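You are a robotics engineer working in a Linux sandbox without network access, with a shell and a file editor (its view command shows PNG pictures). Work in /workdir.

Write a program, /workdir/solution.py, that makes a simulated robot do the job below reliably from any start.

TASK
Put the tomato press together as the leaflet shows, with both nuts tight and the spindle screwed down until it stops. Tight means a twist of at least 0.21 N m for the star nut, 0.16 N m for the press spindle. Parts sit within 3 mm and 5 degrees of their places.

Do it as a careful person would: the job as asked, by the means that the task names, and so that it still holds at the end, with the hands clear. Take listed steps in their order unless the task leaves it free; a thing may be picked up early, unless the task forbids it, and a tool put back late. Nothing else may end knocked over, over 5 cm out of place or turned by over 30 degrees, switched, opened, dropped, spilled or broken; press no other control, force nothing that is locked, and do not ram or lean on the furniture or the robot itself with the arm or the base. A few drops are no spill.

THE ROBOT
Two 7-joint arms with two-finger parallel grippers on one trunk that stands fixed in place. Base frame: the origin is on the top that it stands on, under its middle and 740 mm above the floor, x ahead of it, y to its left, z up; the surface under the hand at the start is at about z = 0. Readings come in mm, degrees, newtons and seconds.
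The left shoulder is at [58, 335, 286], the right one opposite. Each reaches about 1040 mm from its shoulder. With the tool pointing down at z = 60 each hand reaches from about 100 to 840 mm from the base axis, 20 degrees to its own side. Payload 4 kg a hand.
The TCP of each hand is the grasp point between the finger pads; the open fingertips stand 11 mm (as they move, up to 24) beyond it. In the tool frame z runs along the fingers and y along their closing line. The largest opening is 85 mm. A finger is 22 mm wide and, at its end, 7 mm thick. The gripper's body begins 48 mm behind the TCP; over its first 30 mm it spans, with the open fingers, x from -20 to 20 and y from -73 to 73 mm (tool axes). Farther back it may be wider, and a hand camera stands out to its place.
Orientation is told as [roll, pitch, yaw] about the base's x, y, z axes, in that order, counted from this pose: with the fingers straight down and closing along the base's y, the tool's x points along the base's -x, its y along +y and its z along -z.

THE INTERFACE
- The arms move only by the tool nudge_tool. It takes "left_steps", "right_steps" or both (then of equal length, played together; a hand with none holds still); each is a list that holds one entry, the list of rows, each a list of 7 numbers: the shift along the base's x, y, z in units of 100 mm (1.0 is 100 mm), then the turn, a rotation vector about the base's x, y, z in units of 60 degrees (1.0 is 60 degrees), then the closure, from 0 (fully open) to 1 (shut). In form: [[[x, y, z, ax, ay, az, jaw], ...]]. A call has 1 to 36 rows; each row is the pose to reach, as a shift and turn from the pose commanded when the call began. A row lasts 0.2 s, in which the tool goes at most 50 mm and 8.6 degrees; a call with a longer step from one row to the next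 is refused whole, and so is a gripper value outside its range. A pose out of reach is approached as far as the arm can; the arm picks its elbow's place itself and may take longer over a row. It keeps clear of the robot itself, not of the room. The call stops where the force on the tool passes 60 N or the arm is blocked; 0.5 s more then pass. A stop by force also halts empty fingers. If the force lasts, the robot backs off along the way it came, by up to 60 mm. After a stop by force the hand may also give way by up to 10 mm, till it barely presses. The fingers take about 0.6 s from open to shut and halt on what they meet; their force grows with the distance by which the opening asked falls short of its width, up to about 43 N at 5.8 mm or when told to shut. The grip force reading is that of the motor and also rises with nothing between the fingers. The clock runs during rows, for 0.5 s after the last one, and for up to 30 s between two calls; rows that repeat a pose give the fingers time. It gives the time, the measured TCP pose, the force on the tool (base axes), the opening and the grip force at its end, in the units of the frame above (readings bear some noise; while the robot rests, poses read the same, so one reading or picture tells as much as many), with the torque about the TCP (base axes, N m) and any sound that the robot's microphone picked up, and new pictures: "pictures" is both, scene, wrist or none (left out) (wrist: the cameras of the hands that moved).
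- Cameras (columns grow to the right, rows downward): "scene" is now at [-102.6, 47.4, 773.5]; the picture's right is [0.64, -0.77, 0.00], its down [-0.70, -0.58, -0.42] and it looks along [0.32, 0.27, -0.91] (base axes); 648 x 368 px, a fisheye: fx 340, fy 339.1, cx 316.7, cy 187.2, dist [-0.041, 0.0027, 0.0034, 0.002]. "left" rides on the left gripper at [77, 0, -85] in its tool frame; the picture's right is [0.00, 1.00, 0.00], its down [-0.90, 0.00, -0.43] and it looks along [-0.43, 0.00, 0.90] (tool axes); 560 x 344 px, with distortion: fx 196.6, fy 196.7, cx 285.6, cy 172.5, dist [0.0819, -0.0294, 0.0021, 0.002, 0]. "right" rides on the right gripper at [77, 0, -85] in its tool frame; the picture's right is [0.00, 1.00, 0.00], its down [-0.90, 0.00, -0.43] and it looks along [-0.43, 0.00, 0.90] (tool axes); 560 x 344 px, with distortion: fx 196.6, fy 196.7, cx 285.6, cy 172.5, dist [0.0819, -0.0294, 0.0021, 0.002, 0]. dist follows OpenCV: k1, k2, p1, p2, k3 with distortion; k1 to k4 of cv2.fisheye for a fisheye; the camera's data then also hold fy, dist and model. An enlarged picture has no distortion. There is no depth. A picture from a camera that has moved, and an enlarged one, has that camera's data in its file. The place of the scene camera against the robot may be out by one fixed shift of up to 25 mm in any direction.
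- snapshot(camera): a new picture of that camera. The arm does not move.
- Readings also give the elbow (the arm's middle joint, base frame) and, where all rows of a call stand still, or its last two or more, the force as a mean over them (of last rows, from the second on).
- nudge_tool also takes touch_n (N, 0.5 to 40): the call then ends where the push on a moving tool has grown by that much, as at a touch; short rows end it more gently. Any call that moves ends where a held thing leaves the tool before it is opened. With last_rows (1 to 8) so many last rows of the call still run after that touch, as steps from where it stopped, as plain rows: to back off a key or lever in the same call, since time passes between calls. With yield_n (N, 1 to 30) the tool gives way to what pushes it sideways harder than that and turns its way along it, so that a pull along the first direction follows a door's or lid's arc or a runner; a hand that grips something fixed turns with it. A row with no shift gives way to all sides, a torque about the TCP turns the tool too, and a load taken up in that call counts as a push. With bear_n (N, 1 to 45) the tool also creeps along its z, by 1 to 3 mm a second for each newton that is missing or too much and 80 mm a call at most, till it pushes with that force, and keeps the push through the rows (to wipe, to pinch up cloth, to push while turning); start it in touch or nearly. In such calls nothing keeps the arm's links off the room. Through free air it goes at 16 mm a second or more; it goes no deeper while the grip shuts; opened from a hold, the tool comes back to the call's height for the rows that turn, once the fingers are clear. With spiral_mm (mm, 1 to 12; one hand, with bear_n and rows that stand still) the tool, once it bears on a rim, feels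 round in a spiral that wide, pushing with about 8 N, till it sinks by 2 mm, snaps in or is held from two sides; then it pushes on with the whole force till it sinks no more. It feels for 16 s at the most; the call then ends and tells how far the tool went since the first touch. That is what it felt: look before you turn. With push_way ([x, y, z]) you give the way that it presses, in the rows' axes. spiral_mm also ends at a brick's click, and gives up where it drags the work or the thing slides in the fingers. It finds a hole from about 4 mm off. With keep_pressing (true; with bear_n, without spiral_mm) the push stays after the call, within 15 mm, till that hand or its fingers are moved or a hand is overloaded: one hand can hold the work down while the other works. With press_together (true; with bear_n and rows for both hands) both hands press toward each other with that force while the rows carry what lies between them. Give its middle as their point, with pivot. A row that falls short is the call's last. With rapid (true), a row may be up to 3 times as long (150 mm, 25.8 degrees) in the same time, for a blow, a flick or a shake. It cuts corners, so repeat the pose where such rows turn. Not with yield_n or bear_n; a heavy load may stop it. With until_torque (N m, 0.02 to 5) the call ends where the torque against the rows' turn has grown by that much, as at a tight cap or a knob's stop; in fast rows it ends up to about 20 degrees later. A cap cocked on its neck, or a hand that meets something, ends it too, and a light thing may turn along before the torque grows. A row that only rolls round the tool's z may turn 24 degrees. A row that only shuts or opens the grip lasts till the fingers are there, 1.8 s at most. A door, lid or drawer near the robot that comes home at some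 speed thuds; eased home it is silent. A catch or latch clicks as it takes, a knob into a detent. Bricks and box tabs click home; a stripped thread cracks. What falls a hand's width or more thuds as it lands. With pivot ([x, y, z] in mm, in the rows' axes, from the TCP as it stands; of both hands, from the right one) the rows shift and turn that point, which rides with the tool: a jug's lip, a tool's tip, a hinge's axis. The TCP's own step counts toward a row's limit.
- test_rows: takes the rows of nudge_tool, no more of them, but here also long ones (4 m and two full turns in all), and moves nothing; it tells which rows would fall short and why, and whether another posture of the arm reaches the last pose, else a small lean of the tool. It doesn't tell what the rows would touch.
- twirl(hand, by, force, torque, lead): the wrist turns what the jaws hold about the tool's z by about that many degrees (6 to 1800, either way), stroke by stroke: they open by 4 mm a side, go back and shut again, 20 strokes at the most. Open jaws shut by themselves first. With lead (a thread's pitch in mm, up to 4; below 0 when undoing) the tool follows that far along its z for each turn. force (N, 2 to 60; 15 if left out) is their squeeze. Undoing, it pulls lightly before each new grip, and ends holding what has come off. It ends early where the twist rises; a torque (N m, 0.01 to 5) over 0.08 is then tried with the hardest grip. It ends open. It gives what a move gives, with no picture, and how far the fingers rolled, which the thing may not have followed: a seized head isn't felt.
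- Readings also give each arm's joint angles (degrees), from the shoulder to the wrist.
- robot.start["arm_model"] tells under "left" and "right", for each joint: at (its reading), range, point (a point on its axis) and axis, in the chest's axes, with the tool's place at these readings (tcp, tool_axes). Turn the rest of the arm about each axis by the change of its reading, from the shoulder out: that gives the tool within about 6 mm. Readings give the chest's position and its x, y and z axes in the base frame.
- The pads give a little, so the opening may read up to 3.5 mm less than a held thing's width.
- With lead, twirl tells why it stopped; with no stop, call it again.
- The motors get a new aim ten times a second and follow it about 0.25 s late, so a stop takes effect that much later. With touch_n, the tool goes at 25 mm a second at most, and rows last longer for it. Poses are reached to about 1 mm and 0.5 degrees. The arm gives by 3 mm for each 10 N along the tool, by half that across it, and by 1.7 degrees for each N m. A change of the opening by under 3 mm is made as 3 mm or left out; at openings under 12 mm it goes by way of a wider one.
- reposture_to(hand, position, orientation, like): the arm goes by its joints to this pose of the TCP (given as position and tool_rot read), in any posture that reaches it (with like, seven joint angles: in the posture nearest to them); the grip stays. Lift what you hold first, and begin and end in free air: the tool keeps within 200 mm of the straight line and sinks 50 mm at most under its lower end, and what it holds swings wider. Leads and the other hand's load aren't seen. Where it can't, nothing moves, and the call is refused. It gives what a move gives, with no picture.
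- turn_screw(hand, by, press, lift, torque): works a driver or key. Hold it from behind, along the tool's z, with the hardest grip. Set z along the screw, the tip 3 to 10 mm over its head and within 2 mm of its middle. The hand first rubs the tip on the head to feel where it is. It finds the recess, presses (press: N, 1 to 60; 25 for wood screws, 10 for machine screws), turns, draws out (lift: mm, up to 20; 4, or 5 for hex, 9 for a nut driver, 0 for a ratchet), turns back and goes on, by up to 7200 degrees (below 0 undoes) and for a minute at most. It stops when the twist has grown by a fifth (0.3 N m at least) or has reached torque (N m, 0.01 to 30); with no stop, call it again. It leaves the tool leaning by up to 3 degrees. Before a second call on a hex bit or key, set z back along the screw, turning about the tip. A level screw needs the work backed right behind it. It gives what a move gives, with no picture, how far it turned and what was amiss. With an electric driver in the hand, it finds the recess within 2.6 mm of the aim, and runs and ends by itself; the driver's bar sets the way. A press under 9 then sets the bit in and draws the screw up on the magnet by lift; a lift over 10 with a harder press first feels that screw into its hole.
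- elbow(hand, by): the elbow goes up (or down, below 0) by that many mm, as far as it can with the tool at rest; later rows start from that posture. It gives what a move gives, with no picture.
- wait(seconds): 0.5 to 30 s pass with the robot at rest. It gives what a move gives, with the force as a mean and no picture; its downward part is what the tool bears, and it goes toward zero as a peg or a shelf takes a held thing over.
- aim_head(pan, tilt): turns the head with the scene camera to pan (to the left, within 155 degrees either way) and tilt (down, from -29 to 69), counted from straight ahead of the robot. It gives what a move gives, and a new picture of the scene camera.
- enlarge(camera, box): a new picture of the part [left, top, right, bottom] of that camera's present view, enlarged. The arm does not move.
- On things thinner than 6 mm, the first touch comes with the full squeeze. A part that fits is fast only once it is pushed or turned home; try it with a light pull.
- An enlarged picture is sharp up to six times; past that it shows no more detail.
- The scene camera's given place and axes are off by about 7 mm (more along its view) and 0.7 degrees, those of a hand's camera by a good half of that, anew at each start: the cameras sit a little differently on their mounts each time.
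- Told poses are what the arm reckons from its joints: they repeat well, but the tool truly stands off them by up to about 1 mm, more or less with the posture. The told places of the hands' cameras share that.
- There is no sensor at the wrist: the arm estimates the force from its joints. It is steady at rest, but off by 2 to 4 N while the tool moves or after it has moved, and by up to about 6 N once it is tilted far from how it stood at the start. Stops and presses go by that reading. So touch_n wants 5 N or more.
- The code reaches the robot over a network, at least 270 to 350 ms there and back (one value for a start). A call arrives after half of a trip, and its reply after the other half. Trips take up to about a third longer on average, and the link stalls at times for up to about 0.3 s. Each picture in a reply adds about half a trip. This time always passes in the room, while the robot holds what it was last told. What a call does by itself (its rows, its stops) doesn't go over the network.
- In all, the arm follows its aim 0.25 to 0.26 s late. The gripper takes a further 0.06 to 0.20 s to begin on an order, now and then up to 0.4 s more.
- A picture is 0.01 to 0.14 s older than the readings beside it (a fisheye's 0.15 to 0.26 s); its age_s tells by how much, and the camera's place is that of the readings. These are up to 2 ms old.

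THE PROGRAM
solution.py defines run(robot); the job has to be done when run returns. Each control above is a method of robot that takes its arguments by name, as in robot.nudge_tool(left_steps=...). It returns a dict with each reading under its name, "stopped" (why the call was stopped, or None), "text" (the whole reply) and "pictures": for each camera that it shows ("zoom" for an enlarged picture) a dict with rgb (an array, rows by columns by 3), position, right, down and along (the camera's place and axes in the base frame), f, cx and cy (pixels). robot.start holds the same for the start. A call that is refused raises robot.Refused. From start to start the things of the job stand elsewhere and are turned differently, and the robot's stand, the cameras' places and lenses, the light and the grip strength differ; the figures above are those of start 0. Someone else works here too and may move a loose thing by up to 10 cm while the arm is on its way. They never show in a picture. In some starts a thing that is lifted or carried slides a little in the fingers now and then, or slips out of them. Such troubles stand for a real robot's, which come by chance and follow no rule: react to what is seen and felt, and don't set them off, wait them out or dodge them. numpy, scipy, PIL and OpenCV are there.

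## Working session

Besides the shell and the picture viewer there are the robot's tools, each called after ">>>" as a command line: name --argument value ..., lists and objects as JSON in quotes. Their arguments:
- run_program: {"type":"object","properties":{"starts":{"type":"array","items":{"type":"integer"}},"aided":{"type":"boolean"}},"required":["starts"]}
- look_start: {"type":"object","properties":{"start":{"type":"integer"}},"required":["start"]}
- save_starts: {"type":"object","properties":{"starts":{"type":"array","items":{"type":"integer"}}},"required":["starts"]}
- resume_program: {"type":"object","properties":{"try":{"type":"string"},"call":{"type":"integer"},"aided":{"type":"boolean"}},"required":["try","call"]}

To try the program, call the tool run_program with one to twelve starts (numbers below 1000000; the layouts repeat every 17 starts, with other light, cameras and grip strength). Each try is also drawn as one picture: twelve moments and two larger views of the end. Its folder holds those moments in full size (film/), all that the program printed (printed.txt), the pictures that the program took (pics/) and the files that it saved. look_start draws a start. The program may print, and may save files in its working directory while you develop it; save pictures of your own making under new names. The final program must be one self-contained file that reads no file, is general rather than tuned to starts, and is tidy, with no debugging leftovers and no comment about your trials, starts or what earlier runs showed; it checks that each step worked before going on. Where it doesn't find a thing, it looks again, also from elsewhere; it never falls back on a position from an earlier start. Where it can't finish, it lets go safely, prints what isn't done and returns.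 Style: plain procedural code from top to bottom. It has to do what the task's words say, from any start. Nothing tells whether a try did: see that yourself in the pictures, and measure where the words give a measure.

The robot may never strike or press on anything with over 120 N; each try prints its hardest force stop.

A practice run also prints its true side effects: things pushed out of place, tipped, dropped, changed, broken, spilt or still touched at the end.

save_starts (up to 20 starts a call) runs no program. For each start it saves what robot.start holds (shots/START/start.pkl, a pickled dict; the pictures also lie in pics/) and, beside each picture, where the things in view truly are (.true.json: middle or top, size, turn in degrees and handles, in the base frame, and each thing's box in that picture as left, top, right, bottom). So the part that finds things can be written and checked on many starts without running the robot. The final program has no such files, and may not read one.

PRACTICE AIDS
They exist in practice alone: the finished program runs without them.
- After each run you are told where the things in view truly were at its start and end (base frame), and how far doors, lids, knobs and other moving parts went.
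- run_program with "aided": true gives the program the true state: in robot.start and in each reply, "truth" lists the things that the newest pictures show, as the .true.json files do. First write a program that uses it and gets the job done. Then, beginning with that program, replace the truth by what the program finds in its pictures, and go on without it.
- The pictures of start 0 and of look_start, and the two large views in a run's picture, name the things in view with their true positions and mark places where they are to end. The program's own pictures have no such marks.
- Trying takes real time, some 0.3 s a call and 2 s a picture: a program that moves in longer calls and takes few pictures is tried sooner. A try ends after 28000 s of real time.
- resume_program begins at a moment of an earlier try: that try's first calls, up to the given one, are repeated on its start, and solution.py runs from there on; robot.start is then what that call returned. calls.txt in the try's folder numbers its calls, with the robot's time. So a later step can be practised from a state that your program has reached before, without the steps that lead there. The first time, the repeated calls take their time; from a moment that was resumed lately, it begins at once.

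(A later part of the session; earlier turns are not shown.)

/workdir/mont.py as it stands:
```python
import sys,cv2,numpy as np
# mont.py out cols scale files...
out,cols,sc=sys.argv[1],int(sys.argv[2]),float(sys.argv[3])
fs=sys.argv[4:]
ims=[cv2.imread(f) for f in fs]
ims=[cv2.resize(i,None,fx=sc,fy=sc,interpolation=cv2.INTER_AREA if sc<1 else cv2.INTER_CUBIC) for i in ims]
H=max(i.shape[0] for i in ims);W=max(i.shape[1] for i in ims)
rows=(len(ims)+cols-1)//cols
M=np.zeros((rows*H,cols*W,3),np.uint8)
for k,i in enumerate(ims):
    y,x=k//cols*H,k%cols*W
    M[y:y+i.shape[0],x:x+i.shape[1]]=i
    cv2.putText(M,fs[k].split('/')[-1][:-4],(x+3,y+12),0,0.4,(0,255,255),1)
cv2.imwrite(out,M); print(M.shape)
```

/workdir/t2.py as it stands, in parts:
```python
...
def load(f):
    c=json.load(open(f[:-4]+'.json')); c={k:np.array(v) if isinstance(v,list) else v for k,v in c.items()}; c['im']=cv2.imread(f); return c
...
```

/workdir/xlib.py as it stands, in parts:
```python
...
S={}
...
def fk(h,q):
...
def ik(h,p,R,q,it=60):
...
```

View /workdir/pics/a.png

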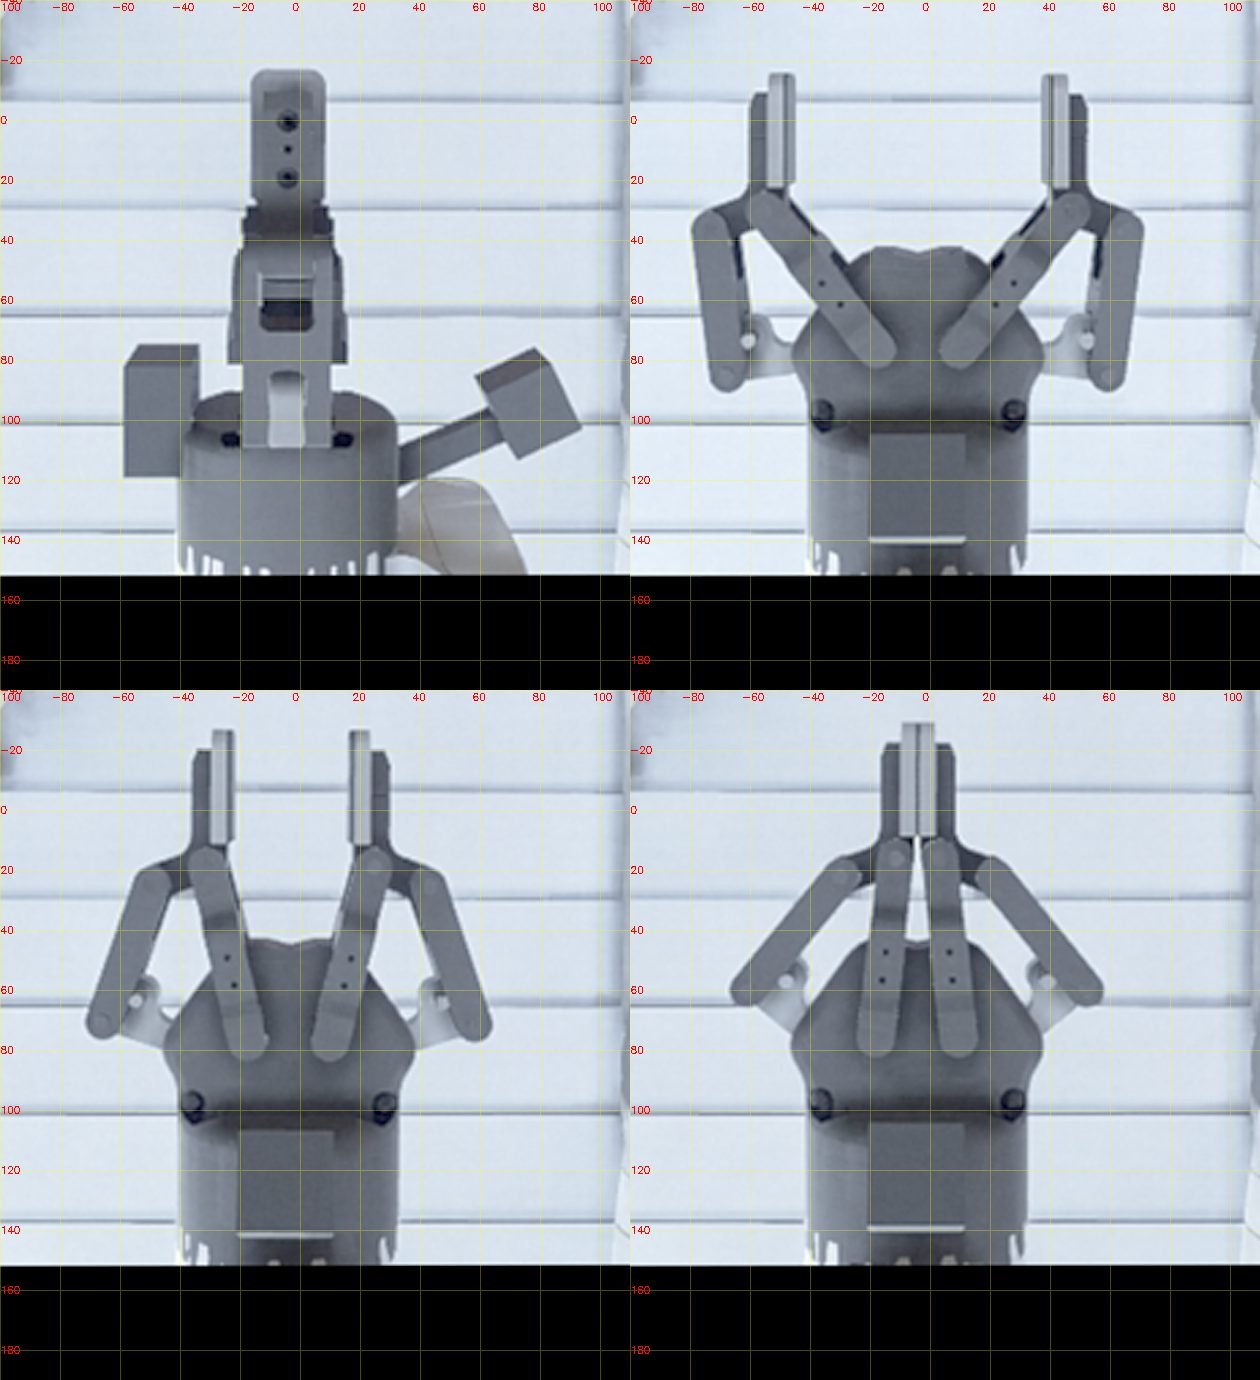

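```bash
cd /workdir
cat > t3.py <<'E'
from xlib import *
np.set_printoptions(precision=1,suppress=True,linewidth=150)
d=pickle.load(open(f'shots/16/start.pkl','rb'));S['arm']=d['arm_model']
L=[d['left_joint angles'],[48.4, 40.3, 85.5, 107.3, -40.7, 89.2, -175.4],[31.0, 50.7, 75.7, 100.1, -46.4, 97.8, -167.7],[87.6, 64.6, 116.6, 133.4, -55.5, 75.2, -173.1],[79.5, 51.4, 127.8, 144.8, -57.2, 70.2, -112.5],[8.9, 49.9, 70.6, 82.1, -61.0, 85.7, -70.6],[7.2, 69.7, 73.4, 15.4, -47.6, 117.9, -119.2],[19.1, 52.4, 82.4, 120.2, -64.2, 67.0, -86.4],[10.5, 45.0, 84.4, 114.2, -64.1, 70.7, -80.9],[-1.4, 61.3, 82.4, 52.4, -59.3, 116.9, -169.3]]
Rr=[d['right_joint angles'],[93.0, 26.3, 34.4, 136.4, 34.9, 12.1, 83.3],[20.5, 44.0, -15.6, 89.1, -3.0, 68.9, 148.1],[-30.0, 21.2, -104.2, 144.9, 33.6, 41.9, 139.7],[44.3, 54.4, -62.3, 84.3, 47.0, 76.2, 158.0]]
for h,Q in (('left',L),('right',Rr)):
  for a,b in zip(Q,Q[1:]):
    p0,Ra,_,_=fk(h,a);p1,Rb,_,_=fk(h,b);w=Rot.from_matrix(Rb[0]@Ra[0].T).as_rotvec();q=np.array(a)
    for s in np.linspace(0,1,30):
        q,e=ik(h,p0[0]+s*(p1[0]-p0[0]),Rot.from_rotvec(w*s).as_matrix()@Ra[0],q,it=4)
    print(np.array(a),'->',np.array(b),q[0],e)
E
python3 t3.py
```

```text
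[ -24.2   21.7   25.5   79.5   -9.3   80.9 -130.4] -> [  48.4   40.3   85.5  107.3  -40.7   89.2 -175.4] [  48.7   42.    87.6  107.3  -41.8   90.8 -172. ] [11.3]
[  48.4   40.3   85.5  107.3  -40.7   89.2 -175.4] -> [  31.    50.7   75.7  100.1  -46.4   97.8 -167.7] [  31.1   50.9   76.1  100.1  -46.6   98.1 -167.5] [0.]
[  31.    50.7   75.7  100.1  -46.4   97.8 -167.7] -> [  87.6   64.6  116.6  133.4  -55.5   75.2 -173.1] [  87.6   64.7  116.7  133.4  -55.5   75.3 -172. ] [6.4]
[  87.6   64.6  116.6  133.4  -55.5   75.2 -173.1] -> [  79.5   51.4  127.8  144.8  -57.2   70.2 -112.5] [  87.    42.2  123.6  142.   -55.2   57.9 -120.4] [28.7]
[  79.5   51.4  127.8  144.8  -57.2   70.2 -112.5] -> [  8.9  49.9  70.6  82.1 -61.   85.7 -70.6] [  8.8  49.7  70.3  82.1 -60.8  85.5 -70.7] [0.]
[  8.9  49.9  70.6  82.1 -61.   85.7 -70.6] -> [   7.2   69.7   73.4   15.4  -47.6  117.9 -119.2] [   7.1   69.7   73.8   15.   -48.1  114.  -119.3] [31.2]
[   7.2   69.7   73.4   15.4  -47.6  117.9 -119.2] -> [ 19.1  52.4  82.4 120.2 -64.2  67.  -86.4] [ 18.9  51.4  81.2 120.2 -63.6  65.7 -87. ] [0.]
[ 19.1  52.4  82.4 120.2 -64.2  67.  -86.4] -> [ 10.5  45.   84.4 114.2 -64.1  70.7 -80.9] [ 10.5  44.8  84.2 114.2 -64.   70.5 -81. ] [0.]
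[ 10.5  45.   84.4 114.2 -64.1  70.7 -80.9] -> [  -1.4   61.3   82.4   52.4  -59.3  116.9 -169.3] [  -1.6   60.4   80.2   52.3  -57.6  114.  -170. ] [16.1]
[ 49.9  24.1   0.5  68.2  -0.2  87.7 130.5] -> [ 93.   26.3  34.4 136.4  34.9  12.1  83.3] [ 85.5  24.8  24.2 136.1  49.8  15.4  68. ] [0.]
[ 93.   26.3  34.4 136.4  34.9  12.1  83.3] -> [ 20.5  44.  -15.6  89.1  -3.   68.9 148.1] [ 21.6  43.7 -13.7  89.2  -4.2  69.  149.2] [0.]
[ 20.5  44.  -15.6  89.1  -3.   68.9 148.1] -> [ -30.    21.2 -104.2  144.9   33.6   41.9  139.7] [ 19.9  -5.  -33.  142.   -5.9  35.3 172. ] [112.7]
[ -30.    21.2 -104.2  144.9   33.6   41.9  139.7] -> [ 44.3  54.4 -62.3  84.3  47.   76.2 158. ] [ 44.9  53.5 -60.5  84.3  45.6  75.2 159. ] [0.]
```

```bash
cd /workdir
mkdir -p src; cat > src/a_head.py <<'E'
"""Put the tomato press together: plate, thrust block, ten staves, hoop, yoke, two nuts, spindle.

Lengths are in mm and angles in degrees. A pose is a 4x4 matrix in the robot's base frame.
"""
import cv2
import numpy as np
from scipy.spatial.transform import Rotation

cv2.setNumThreads(1)

S = {}  # everything that the program knows; filled in by run()

X, Y, Z = np.eye(3)
DOWN = np.diag([-1.0, 1.0, -1.0, 1.0])  # the tool with its fingers straight down


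# ---------------------------------------------------------------- poses

def shift(x=0.0, y=0.0, z=0.0):
    pose = np.eye(4)
    pose[:3, 3] = x, y, z
    return pose


def turn(axis, degrees):
    return twist(np.r_[0, 0, 0, np.asarray(axis, float) * np.radians(degrees)])


def twist(six):
    """The pose with this shift and this rotation vector (radians)."""
    pose = shift(*six[:3])
    pose[:3, :3] = cv2.Rodrigues(np.array(six[3:], float))[0]
    return pose


def inv(pose):
    return np.linalg.inv(pose)


def apply(pose, points):
    """Points carried by one pose, or by each of a stack of poses."""
    return points @ np.swapaxes(pose[..., :3, :3], -1, -2) + pose[..., None, :3, 3]


def unit(v):
    return v / np.maximum(np.linalg.norm(v, axis=-1, keepdims=True), 1e-9)


def rotvec(a, b):
    """The turn from pose a to pose b, about the base's axes, in degrees."""
    return Rotation.from_matrix(b[..., :3, :3] @ np.swapaxes(a[..., :3, :3], -1, -2)).as_rotvec(degrees=True)


def distance(a, b):
    return np.linalg.norm(a[..., :3, 3] - b[..., :3, 3], axis=-1)


def angle(a, b):
    return np.linalg.norm(rotvec(a, b), axis=-1)


def lean(pose):
    """How far the pose's z axis is from plumb, up or down."""
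    return np.degrees(np.arccos(np.minimum(np.abs(pose[..., 2, 2]), 1)))


def heading(v):
    return np.degrees(np.arctan2(v[..., 1], v[..., 0]))


def wrap(degrees):
    return (degrees + 180) % 360 - 180


def grid(*axes):
    return np.stack(np.meshgrid(*axes, indexing='ij'), -1).reshape(-1, len(axes)).astype(float)


def span(low, high, step):
    return np.linspace(low, high, int(np.ceil((high - low) / step)) + 1)


def ring(radius, z=0.0, corners=32, phase=0.0):
    a = np.radians(phase + np.arange(corners) * 360 / corners)
    return np.c_[radius * np.cos(a), radius * np.sin(a), np.full(corners, float(z))]

E
cat > src/d_arm.py <<'E'

# ---------------------------------------------------------------- the arms

SIDE = {'left': 1, 'right': -1}


def arm_foot(hand):
    return np.array(S['arm'][hand]['point'][0][:2])


def forward(hand, q):
    """Tool poses, joint places and joint axes for a stack of joint angles."""
    model = S['arm'][hand]
    rot = np.tile(np.eye(3), (len(q), 1, 1))
    move = np.tile(S['chest'], (len(q), 1))
    places, axes = [], []
    for j in range(7):
        axis, point = unit(np.array(model['axis'][j])), np.array(model['point'][j])
        places.append(rot @ point + move)
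        axes.append(rot @ axis)
        a = np.radians(q[:, j] - model['at'][j])[:, None, None]
        cross = np.cross(np.eye(3), axis)
        rot = rot @ (np.eye(3) + np.sin(a) * cross + (1 - np.cos(a)) * (cross @ cross))
        move = places[-1] - rot @ point
    tool = np.tile(np.eye(4), (len(q), 1, 1))
    tool[:, :3, :3] = rot @ np.array(model['tool_axes']).T
    tool[:, :3, 3] = rot @ np.array(model['tcp']) + move
    return tool, np.stack(places, 1), np.stack(axes, 1)


def solve(hand, goals, q, rounds):
    """Joint angles for the goals by least joint motion from q, as the arm itself finds them."""
    limits = np.array(S['arm'][hand]['range']) + [2, -2]
    limits[3, 0] = 14
    for n in range(rounds + 1):
        tool, places, axes = forward(hand, q)
        error = np.hstack([(goals[..., :3, 3] - tool[:, :3, 3]) / 300, np.radians(rotvec(tool, goals))])
        if n == rounds:
            return q, 300 * np.linalg.norm(error, axis=1), places
        jac = np.concatenate([np.cross(axes, tool[:, None, :3, 3] - places) / 300, axes], 2)
        step = (jac @ np.linalg.solve(np.swapaxes(jac, 1, 2) @ jac + 5e-4 * np.eye(6), error[..., None]))[..., 0]
        step *= np.minimum(1, 0.4 / np.maximum(np.abs(step).max(1, keepdims=True), 1e-9))
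        q = np.clip(q + np.degrees(step), limits[:, 0], limits[:, 1])


def tool_pose(hand):
    pose = shift(*S['read'][hand + '_position'])
    pose[:3, :3] = Rotation.from_euler('xyz', S['read'][hand + '_tool_rot'], degrees=True).as_matrix() @ DOWN[:3, :3]
    return pose


def joints(hand):
    return np.array(S['read'][hand + '_joint angles'], float)


def gap(hand):
    return S['read'][hand + '_finger_gap']


def force(hand):
    return np.array(S['read'][hand + '_wrist_force'], float)


def line(a, b, mm=46.0, degrees=8.0):
    """Poses along the straight way from a to b, without a itself."""
    rot = rotvec(a, b)
    count = int(max(1, np.ceil(distance(a, b) / mm), np.ceil(np.linalg.norm(rot) / degrees)))
    poses = []
    for part in np.arange(1, count + 1) / count:
        pose = twist(np.r_[0, 0, 0, np.radians(rot) * part]) @ a
        pose[:3, 3] = a[:3, 3] + part * (b[:3, 3] - a[:3, 3])
        poses.append(pose)
    return poses

E
cat > t4.py <<'E'
exec(open('src/a_head.py').read()+open('src/d_arm.py').read())
import pickle,time
def drive(hand,poses,jaw=0.):
    while poses:
        a=tool_pose(hand); n=0
        while n<min(36,len(poses)) and angle(a,poses[n])<170: n+=1
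        rows=[list((p[:3,3]-a[:3,3])/100)+list(rotvec(a,p)/60)+[jaw] for p in poses[:n]]
        r=S['read']=S['robot'].nudge_tool(**{hand+'_steps':[rows]})
        if r['stopped']: print('STOP',r['stopped'])
        last=poses[n-1]; poses=poses[n:]
    S['log'].append((hand,np.round(tool_pose(hand)[:3,3]-last[:3,3],1).tolist(),round(float(angle(tool_pose(hand),last)),1),joints(hand).tolist(),r['t']))
def polar(hand,az,r,z,ln,roll=0):
    return shift(*arm_foot(hand),0)@turn(Z,az)@shift(r,0,z)@turn(Y,-ln)@turn(Z,180+roll)@DOWN
def sweep(hand,a,b):
    a=np.array(a,float);b=np.array(b,float);d=np.abs(b-a)
    n=int(np.ceil(max((np.hypot(np.radians(d[0])*max(a[1],b[1]),d[1])+d[2])/44,(abs(b[0]-a[0]+b[4]-a[4])+d[3])/7.5,1)))
    drive(hand,[polar(hand,*(a+(b-a)*(i+1)/n)) for i in range(n)])
def shot(hand,box,tag):
    p=S['robot'].enlarge(camera=hand,box=box)['pictures']['zoom']
    p['rgb']=cv2.imencode('.png',p['rgb'])[1]
    S['pics'].append(dict(p,hand=hand,tool=tool_pose(hand),gap=gap(hand),tag=tag))
def state(hand):
    T=tool_pose(hand); d=T[:2,3]-arm_foot(hand); az=heading(d)
    return [az,np.linalg.norm(d),T[2,3],0,wrap(heading(T[:3,0])-az)]
def run(robot):
    S.update(robot=robot,read=robot.start,arm=robot.start['arm_model'],chest=np.array(robot.start['chest position']),pics=[],log=[])
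    for hand,looks in (('right',[(60,450,400,12,0),(15,450,400,5,0),(-40,330,420,0,0)]),('left',[(115,430,400,8,0),(80,450,400,20,0),(45,450,400,20,0),(10,450,400,12,0),(-30,450,400,5,0)])):
        cur=state(hand)
        shot(hand,[0,0,560,344],'start')
        up=cur[:2]+[400]+cur[3:]
        sweep(hand,cur,up); cur=up
        for k,l in enumerate(looks):
            sweep(hand,cur,l); cur=l
            shot(hand,[0,0,560,344],'survey')
            if k==0: shot(hand,[135,150,435,334],'fingers')
    pickle.dump({k:S[k] for k in ('pics','log','arm','chest')},open('survey.pkl','wb'))
E
cat > build.py <<'E'
import re,sys
def expand(f):
    s=open(f).read()
    m=re.match(r"exec\((.*)\)\n",s)
    if m: s=eval(m.group(1))+s[m.end():]
    return s
open('solution.py','w').write(expand(sys.argv[1]))
E
python3 build.py t4.py; python3 -c "import solution"
```

```text
(no output)
```

>>> run_program --starts '[4,12]'

```text
start 4: the program ran to its end; ended at 36 s after 22 calls; force stops 0; side effects: none; picture: runs/007_start4/film.png
truly, at the start (base frame, mm): press base middle [252.0, 229.0, 56.0], turned -135.0 degrees; basket stave middle [225.0, 513.0, 50.0], turned 77.0 degrees; basket stave middle [342.0, 566.0, 5.0], turned 161.0 degrees; basket stave middle [234.0, 395.0, 5.0], turned -112.0 degrees; basket stave middle [419.0, 399.0, 30.0], turned -141.0 degrees; basket stave middle [318.0, 481.0, 5.0], turned 123.0 degrees; basket stave middle [50.0, 437.0, 5.0], turned 84.0 degrees; basket stave middle [604.0, 236.0, 5.0], turned -166.0 degrees; basket stave middle [532.0, 645.0, 5.0], turned 108.0 degrees; basket stave middle [571.0, 487.0, 5.0], turned 128.0 degrees; basket stave middle [430.0, 328.0, 5.0], turned 137.0 degrees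; pressing plate middle [-125.0, -80.0, 34.0], turned 106.0 degrees; thrust block middle [49.0, -231.0, 23.0], turned -66.0 degrees; basket hoop middle [-96.0, 142.0, 8.0], turned -48.0 degrees; press yoke middle [544.0, 331.0, 32.0], turned -148.0 degrees; star nut middle [421.0, 136.0, 11.0], turned -122.0 degrees
truly, at the end (base frame, mm): press base middle [252.0, 229.0, 56.0], turned -135.0 degrees; basket stave middle [225.0, 513.0, 50.0], turned 77.0 degrees; basket stave middle [342.0, 566.0, 5.0], turned 161.0 degrees; basket stave middle [234.0, 395.0, 5.0], turned -112.0 degrees; basket stave middle [419.0, 399.0, 30.0], turned -141.0 degrees; basket stave middle [318.0, 481.0, 5.0], turned 123.0 degrees; basket stave middle [50.0, 437.0, 5.0], turned 84.0 degrees; basket stave middle [604.0, 236.0, 5.0], turned -166.0 degrees; basket stave middle [532.0, 645.0, 5.0], turned 108.0 degrees; basket stave middle [571.0, 487.0, 5.0], turned 128.0 degrees; basket stave middle [430.0, 328.0, 5.0], turned 137.0 degrees; pressing plate middle [-125.0, -80.0, 34.0], turned 106.0 degrees; thrust block middle [49.0, -231.0, 23.0], turned -66.0 degrees; basket hoop middle [-96.0, 142.0, 8.0], turned -48.0 degrees; press yoke middle [544.0, 331.0, 32.0], turned -148.0 degrees; star nut middle [421.0, 136.0, 11.0], turned -122.0 degrees

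start 12: the program ran to its end; ended at 33 s after 22 calls; force stops 0; side effects: none; picture: runs/007_start12/film.png
truly, at the start (base frame, mm): press base middle [266.0, 590.0, 56.0], turned -90.0 degrees; basket stave middle [396.0, 845.0, 5.0], turned 18.0 degrees; basket stave middle [77.0, 875.0, 5.0], turned 70.0 degrees; basket stave middle [252.0, 1087.0, 5.0], turned -80.0 degrees; basket stave middle [102.0, 657.0, 5.0], turned -68.0 degrees; basket stave middle [361.0, 1004.0, 17.0], turned -90.0 degrees; basket stave middle [139.0, 998.0, 5.0], turned -174.0 degrees; basket stave middle [307.0, 827.0, 5.0], turned -1.0 degrees; basket stave middle [60.0, 764.0, 5.0], turned 110.0 degrees; basket stave middle [576.0, 794.0, 5.0], turned -105.0 degrees; basket stave middle [100.0, 814.0, 5.0], turned -94.0 degrees; pressing plate middle [202.0, 92.0, 34.0], turned 91.0 degrees; thrust block middle [356.0, 162.0, 23.0], turned -51.0 degrees; basket hoop middle [224.0, 330.0, 8.0], turned -92.0 degrees; press yoke middle [355.0, 870.0, 32.0], turned -90.0 degrees; star nut middle [52.0, 445.0, 11.0], turned 84.0 degrees
truly, at the end (base frame, mm): press base middle [266.0, 590.0, 56.0], turned -90.0 degrees; basket stave middle [396.0, 845.0, 5.0], turned 18.0 degrees; basket stave middle [77.0, 875.0, 5.0], turned 70.0 degrees; basket stave middle [252.0, 1087.0, 5.0], turned -80.0 degrees; basket stave middle [102.0, 657.0, 5.0], turned -68.0 degrees; basket stave middle [361.0, 1004.0, 17.0], turned -90.0 degrees; basket stave middle [139.0, 998.0, 5.0], turned -174.0 degrees; basket stave middle [307.0, 827.0, 5.0], turned -1.0 degrees; basket stave middle [60.0, 764.0, 5.0], turned 110.0 degrees; basket stave middle [576.0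, 794.0, 5.0], turned -105.0 degrees; basket stave middle [100.0, 814.0, 5.0], turned -94.0 degrees; pressing plate middle [202.0, 92.0, 34.0], turned 91.0 degrees; thrust block middle [356.0, 162.0, 23.0], turned -51.0 degrees; basket hoop middle [224.0, 330.0, 8.0], turned -92.0 degrees; press yoke middle [355.0, 870.0, 32.0], turned -90.0 degrees; star nut middle [52.0, 445.0, 11.0], turned 84.0 degrees
```

```bash
cd /workdir; ls runs/007_start4; cat > t5.py <<'E'
import pickle,sys,cv2,numpy as np
d=pickle.load(open(sys.argv[1]+'/survey.pkl','rb'))
if len(sys.argv)>2:
  for l in d['log']: print(l)
ims=[cv2.imdecode(p['rgb'],1)[...,::-1] for p in d['pics'] if p['tag']!='start']
cv2.imwrite('pics/a.png',np.vstack([np.hstack(ims[i:i+2]) for i in range(0,10,2)]))
E
python3 t5.py runs/007_start4 1
```

```text
calls.txt
film
film.png
pics
printed.txt
solution.py
survey.pkl
('right', [-0.4, -0.0, 0.3], 0.1, [50.8, 25.5, 0.5, 56.4, -0.3, 98.0, 129.8], 2.2)
('right', [0.1, -0.0, -0.1], 0.2, [72.4, 9.7, 15.7, 80.1, -3.2, 78.7, 3.0], 6.6)
('right', [0.0, 0.3, -0.2], 0.6, [42.0, 16.3, 39.3, 73.5, -11.5, 88.6, 10.8], 11.0)
('right', [0.3, -0.2, 0.2], 0.3, [14.1, 1.8, 57.0, 84.7, -1.3, 94.4, 2.8], 15.3)
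('left', [0.2, -0.4, 0.2], 0.2, [-23.1, 21.8, 26.7, 63.8, -9.7, 96.3, -132.8], 17.7)
('left', [0.5, 0.3, -0.1], 0.3, [-86.5, 10.6, 36.1, 79.8, -7.0, 83.7, 6.9], 22.3)
('left', [-2.0, -0.1, -0.6], 0.3, [-62.2, 3.7, 20.1, 89.3, -2.4, 67.2, 2.5], 26.3)
('left', [1.4, -0.2, 0.5], 0.5, [-41.3, 4.0, 3.9, 88.6, 0.0, 67.2, 0.5], 29.1)
('left', [-0.7, -0.1, -0.1], 0.2, [-23.6, 10.4, -16.8, 79.7, 3.6, 78.2, -3.1], 31.8)
('left', [1.1, 1.1, 0.1], 0.1, [6.7, 18.2, -34.2, 70.9, 10.8, 88.9, -8.8], 35.5)
```

View /workdir/pics/a.png

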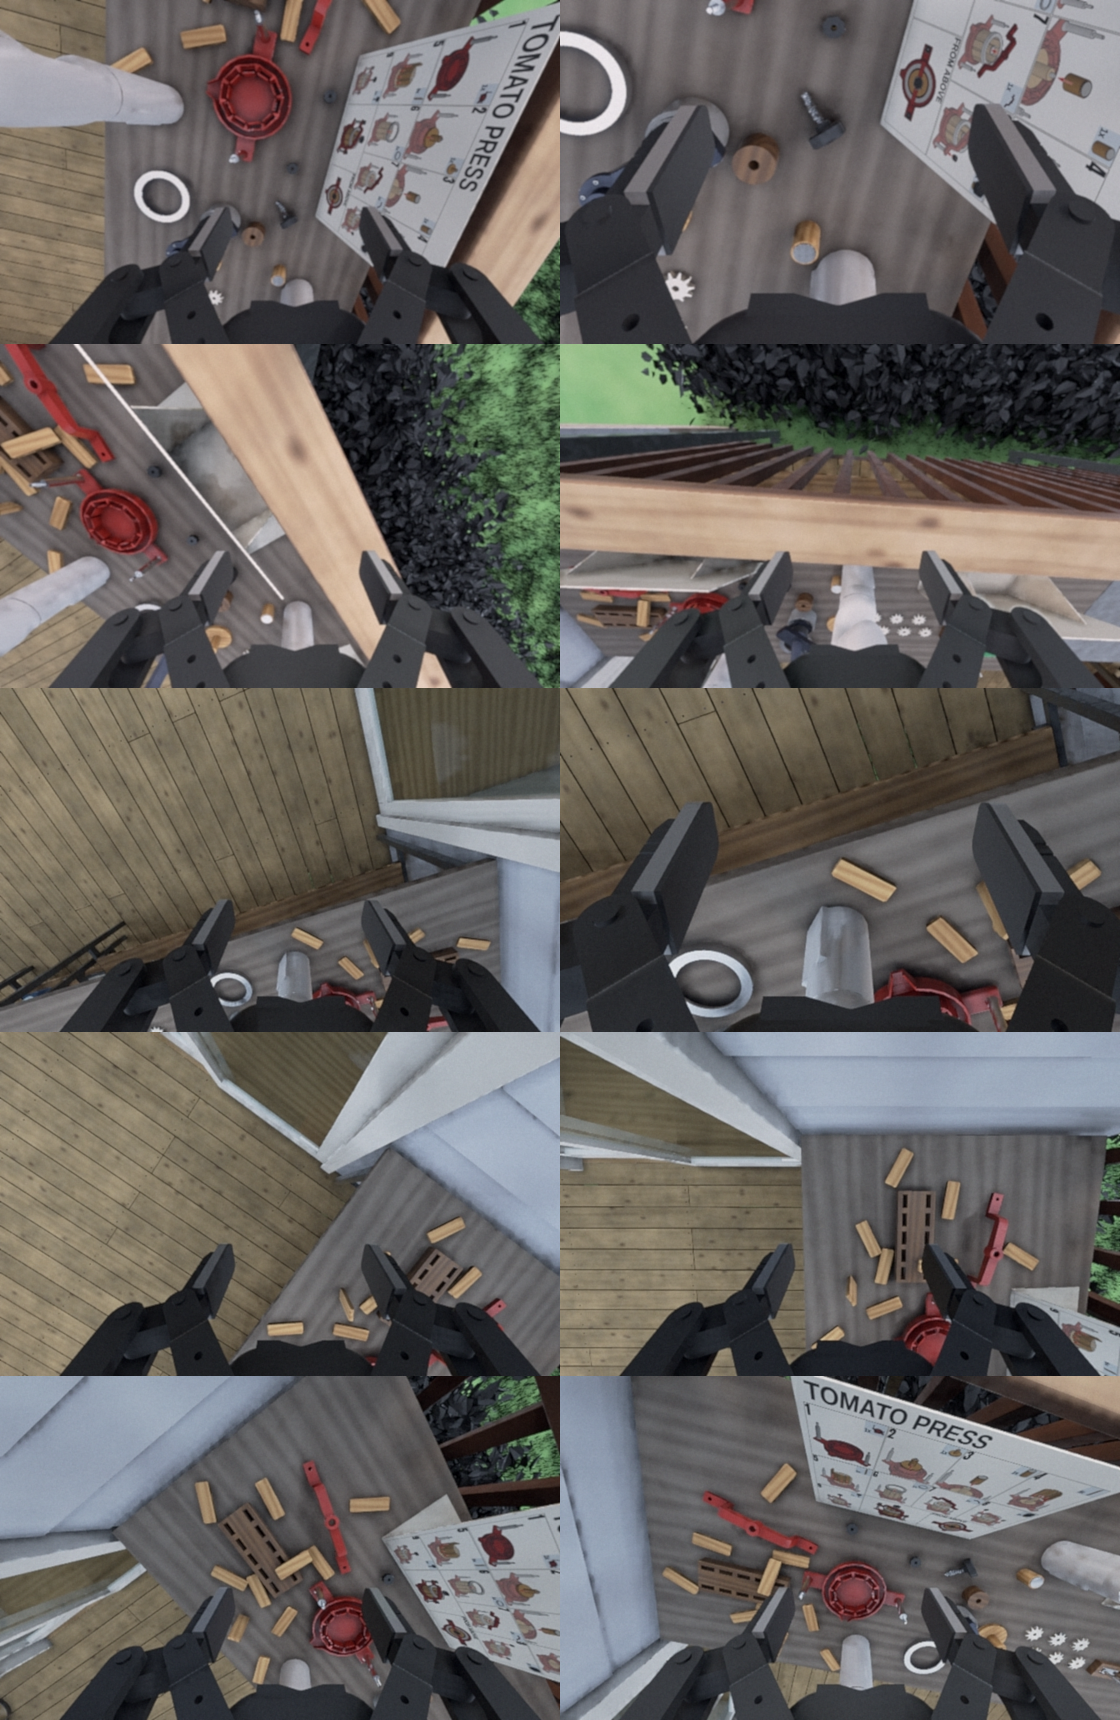

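```bash
cd /workdir; cat > t6.py <<'E'
import pickle,cv2,numpy as np
c=pickle.load(open('shots/11/start.pkl','rb'))['pictures']['scene']
K=np.array([[c['f'],0,c['cx']],[0,c['fy'],c['cy']],[0,0,1]])
for n,px,z in (('sp',(367,254),15),('hold',(368,303),40),('nut',(328,269),20),('nut',(328,296),20),('block',(413,308),45),('base',(240,268),20)):
    u=cv2.fisheye.undistortPoints(np.array([[px]],float),K,c['dist'])[0,0]; d=c['right']*u[0]+c['down']*u[1]+c['along']
    print(n,(c['position']+d*(z-c['position'][2])/d[2]).round())
E
python3 t6.py
```

```text
sp [523. 216.  15.]
hold [359. 142.  40.]
nut [418. 290.  20.]
nut [340. 248.  20.]
block [394.  29.  45.]
base [294. 506.  20.]
```

```bash
cd /workdir; python3 - <<'E'
s=open('t4.py').read()
s=s[:s.index('def run')]
s+='''
def repost(hand,T):
    az=heading(T[:2,3]-arm_foot(hand))
    q0=np.array([[-SIDE[hand]*az+d,30,e,90,0,60,q7] for q7 in (-120,0,120) for d,e in ((0,0),(30,40),(-30,-40))],float)
    q,e,_=solve(hand,T,q0,40); k=np.argmin(e*20+np.abs(q-joints(hand)).max(1)+np.abs(q[:,2])*.5)
    if e[k]>3: print('unreach',T[:3,3].round(),e[k]); return False
    try: S['read']=S['robot'].reposture_to(hand=hand,position=T[:3,3].tolist(),orientation=Rotation.from_matrix(T[:3,:3]@DOWN[:3,:3]).as_euler('xyz',degrees=True).tolist(),like=q[k].tolist())
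    except S['robot'].Refused as x: print('refused',x); return False
    return True
def aim(target,dist,yaw,tilt):
    T=turn(Z,yaw)@turn(Y,25.47-tilt)@DOWN
    T[:3,3]=np.array(target,float)-dist*(T[:3,:3]@[-.43,0,.903])-T[:3,:3]@[77,0,-85]
    return T
def zbox(k): return [int(296-280/k),int(176-172/k),int(296+280/k),int(176+172/k)]
def see(hand,tag,target,dist,yaw,tilt,k):
    T=aim(target,dist,yaw,tilt)
    a=tool_pose(hand); ps=line(a,shift(0,0,max(0,230-a[2,3]))@a); b=shift(0,0,max(0,230-T[2,3]))@T
    ps+=line(ps[-1],b)+line(b,T); q=joints(hand)[None]; ok=True
    for p in ps:
        q,e,_=solve(hand,p,q,4); ok=ok and e[0]<2
    if ok: drive(hand,ps)
    else:
        drive(hand,line(a,shift(0,0,max(0,230-a[2,3]))@a))
        if not repost(hand,b): return
        drive(hand,line(b,T))
    for kk in np.atleast_1d(k): shot(hand,zbox(kk),tag)
def run(robot):
    S.update(robot=robot,read=robot.start,arm=robot.start['arm_model'],chest=np.array(robot.start['chest position']),pics=[],log=[])
    h='right'
    shot(h,[135,150,435,334],'fingers')
    see(h,'plate',[218,26,30],200,60,60,2.6)
    see(h,'plate',[218,26,30],200,60,0,2.6)
    see(h,'block',[382,30,25],180,60,62,4.5)
    see(h,'holder',[346,141,20],180,40,55,3.5)
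    see(h,'holder',[346,141,20],200,40,0,3.5)
    see(h,'nut',[326,248,10],160,60,68,6)
    see(h,'spindle',[508,212,20],170,40,55,3)
    see(h,'spindle',[508,212,20],190,60,10,3)
    repost(h,polar(h,0,330,380,0))
    h='left'
    shot(h,[135,150,435,334],'fingers')
    see(h,'stave',[42,905,5],150,70,45,2.5)
    see(h,'stave',[42,905,5],170,70,5,2.5)
    see(h,'rack',[215,790,15],300,70,45,2)
    see(h,'yoke',[355,770,30],300,20,55,1.8)
    see(h,'yoke',[355,770,30],300,20,5,1.8)
    B=[266,490,25]
    see(h,'base',B,300,0,10,[1.6,3])
    see(h,'base',B,280,90,30,[1.6,3])
    see(h,'base',B,280,180,35,[1.6,3])
    see(h,'base',B,280,180,0,[1.6,3])
    see(h,'base',[266,490,50],300,-150,62,[1.6,3])
    see(h,'post',[266,360,70],190,-130,62,[2])
    see(h,'spindle',[508,212,20],190,-40,40,3)
    see(h,'leaflet',[550,600,130],420,20,50,[1,2])
    pickle.dump({k:S[k] for k in ('pics','log','arm','chest')},open('survey.pkl','wb'))
'''
open('t7.py','w').write(s)
E
python3 build.py t7.py; python3 -c "import solution"
```

```text
(no output)
```

>>> run_program --starts '[11]'

```text
start 11: the program crashed; ended at 124 s after 61 calls; force stops 0; side effects: none; picture: runs/008_start11/film.png
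truly, at the start (base frame, mm): press base middle [266.0, 490.0, 56.0], turned -90.0 degrees; basket stave middle [0.0, 706.0, 5.0], turned -164.0 degrees; basket stave middle [421.0, 824.0, 10.0], turned -134.0 degrees; basket stave middle [438.0, 880.0, 5.0], turned 85.0 degrees; basket stave middle [391.0, 974.0, 5.0], turned -72.0 degrees; basket stave middle [422.0, 561.0, 5.0], turned 57.0 degrees; basket stave middle [313.0, 892.0, 12.0], turned 117.0 degrees; basket stave middle [410.0, 751.0, 5.0], turned 54.0 degrees; basket stave middle [207.0, 1046.0, 5.0], turned -92.0 degrees; basket stave middle [65.0, 487.0, 5.0], turned 138.0 degrees; basket stave middle [42.0, 905.0, 5.0], turned -66.0 degrees; pressing plate middle [218.0, 26.0, 34.0], turned -20.0 degrees; thrust block middle [382.0, 30.0, 23.0], turned -48.0 degrees; basket hoop middle [200.0, 226.0, 8.0], turned -84.0 degrees; press yoke middle [355.0, 770.0, 32.0], turned -90.0 degrees; star nut middle [326.0, 248.0, 11.0], turned 7.0 degrees
truly, at the end (base frame, mm): press base middle [266.0, 490.0, 56.0], turned -90.0 degrees; basket stave middle [0.0, 706.0, 5.0], turned -164.0 degrees; basket stave middle [421.0, 824.0, 10.0], turned -134.0 degrees; basket stave middle [438.0, 880.0, 5.0], turned 85.0 degrees; basket stave middle [391.0, 974.0, 5.0], turned -72.0 degrees; basket stave middle [422.0, 561.0, 5.0], turned 57.0 degrees; basket stave middle [313.0, 892.0, 12.0], turned 117.0 degrees; basket stave middle [410.0, 751.0, 5.0], turned 54.0 degrees; basket stave middle [207.0, 1046.0, 5.0], turned -92.0 degrees; basket stave middle [65.0, 487.0, 5.0], turned 138.0 degrees; basket stave middle [42.0, 905.0, 5.0], turned -66.0 degrees; pressing plate middle [218.0, 26.0, 34.0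], turned -20.0 degrees; thrust block middle [382.0, 30.0, 23.0], turned -48.0 degrees; basket hoop middle [200.0, 226.0, 8.0], turned -84.0 degrees; press yoke middle [355.0, 770.0, 32.0], turned -90.0 degrees; star nut middle [326.0, 248.0, 11.0], turned 7.0 degrees
unreach [371. 162. 230.] 86.75049163584862
unreach [517. 228. 230.] 302.368064093073
unreach [ 51. 931. 230.] 61.63572787318184
Traceback (most recent call last):
  File "solution.py", line 238, in run
    see(h,'leaflet',[550,600,130],420,20,50,[1,2])
    ~~~^^^^^^^^^^^^^^^^^^^^^^^^^^^^^^^^^^^^^^^^^^^
  File "solution.py", line 209, in see
    for kk in np.atleast_1d(k): shot(hand,zbox(kk),tag)
                                ~~~~^^^^^^^^^^^^^^^^^^^
  File "solution.py", line 178, in shot
    p=S['robot'].enlarge(camera=hand,box=box)['pictures']['zoom']
      ~~~~~~~~~~~~~~~~~~^^^^^^^^^^^^^^^^^^^^^
Refused: 576 is not a number from 0 to 560
```

```bash
cd /workdir/runs/008_start11/pics; f=(*zoom.png); echo ${#f[@]}; python3 /workdir/mont.py /workdir/pics/a.png 2 1.1 ${f[@]:1:7} ${f[@]:9:1};python3 /workdir/mont.py /workdir/pics/b.png 2 1.1 ${f[@]:10:3} ${f[@]: -5}; echo ${f[@]}
```

```text
24
(1512, 1232, 3)
(1512, 1232, 3)
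001_zoom.png 006_zoom.png 011_zoom.png 016_zoom.png 019_zoom.png 023_zoom.png 025_zoom.png 030_zoom.png 032_zoom.png 036_zoom.png 039_zoom.png 041_zoom.png 044_zoom.png 045_zoom.png 050_zoom.png 051_zoom.png 056_zoom.png 057_zoom.png 062_zoom.png 063_zoom.png 066_zoom.png 067_zoom.png 069_zoom.png 072_zoom.png
```

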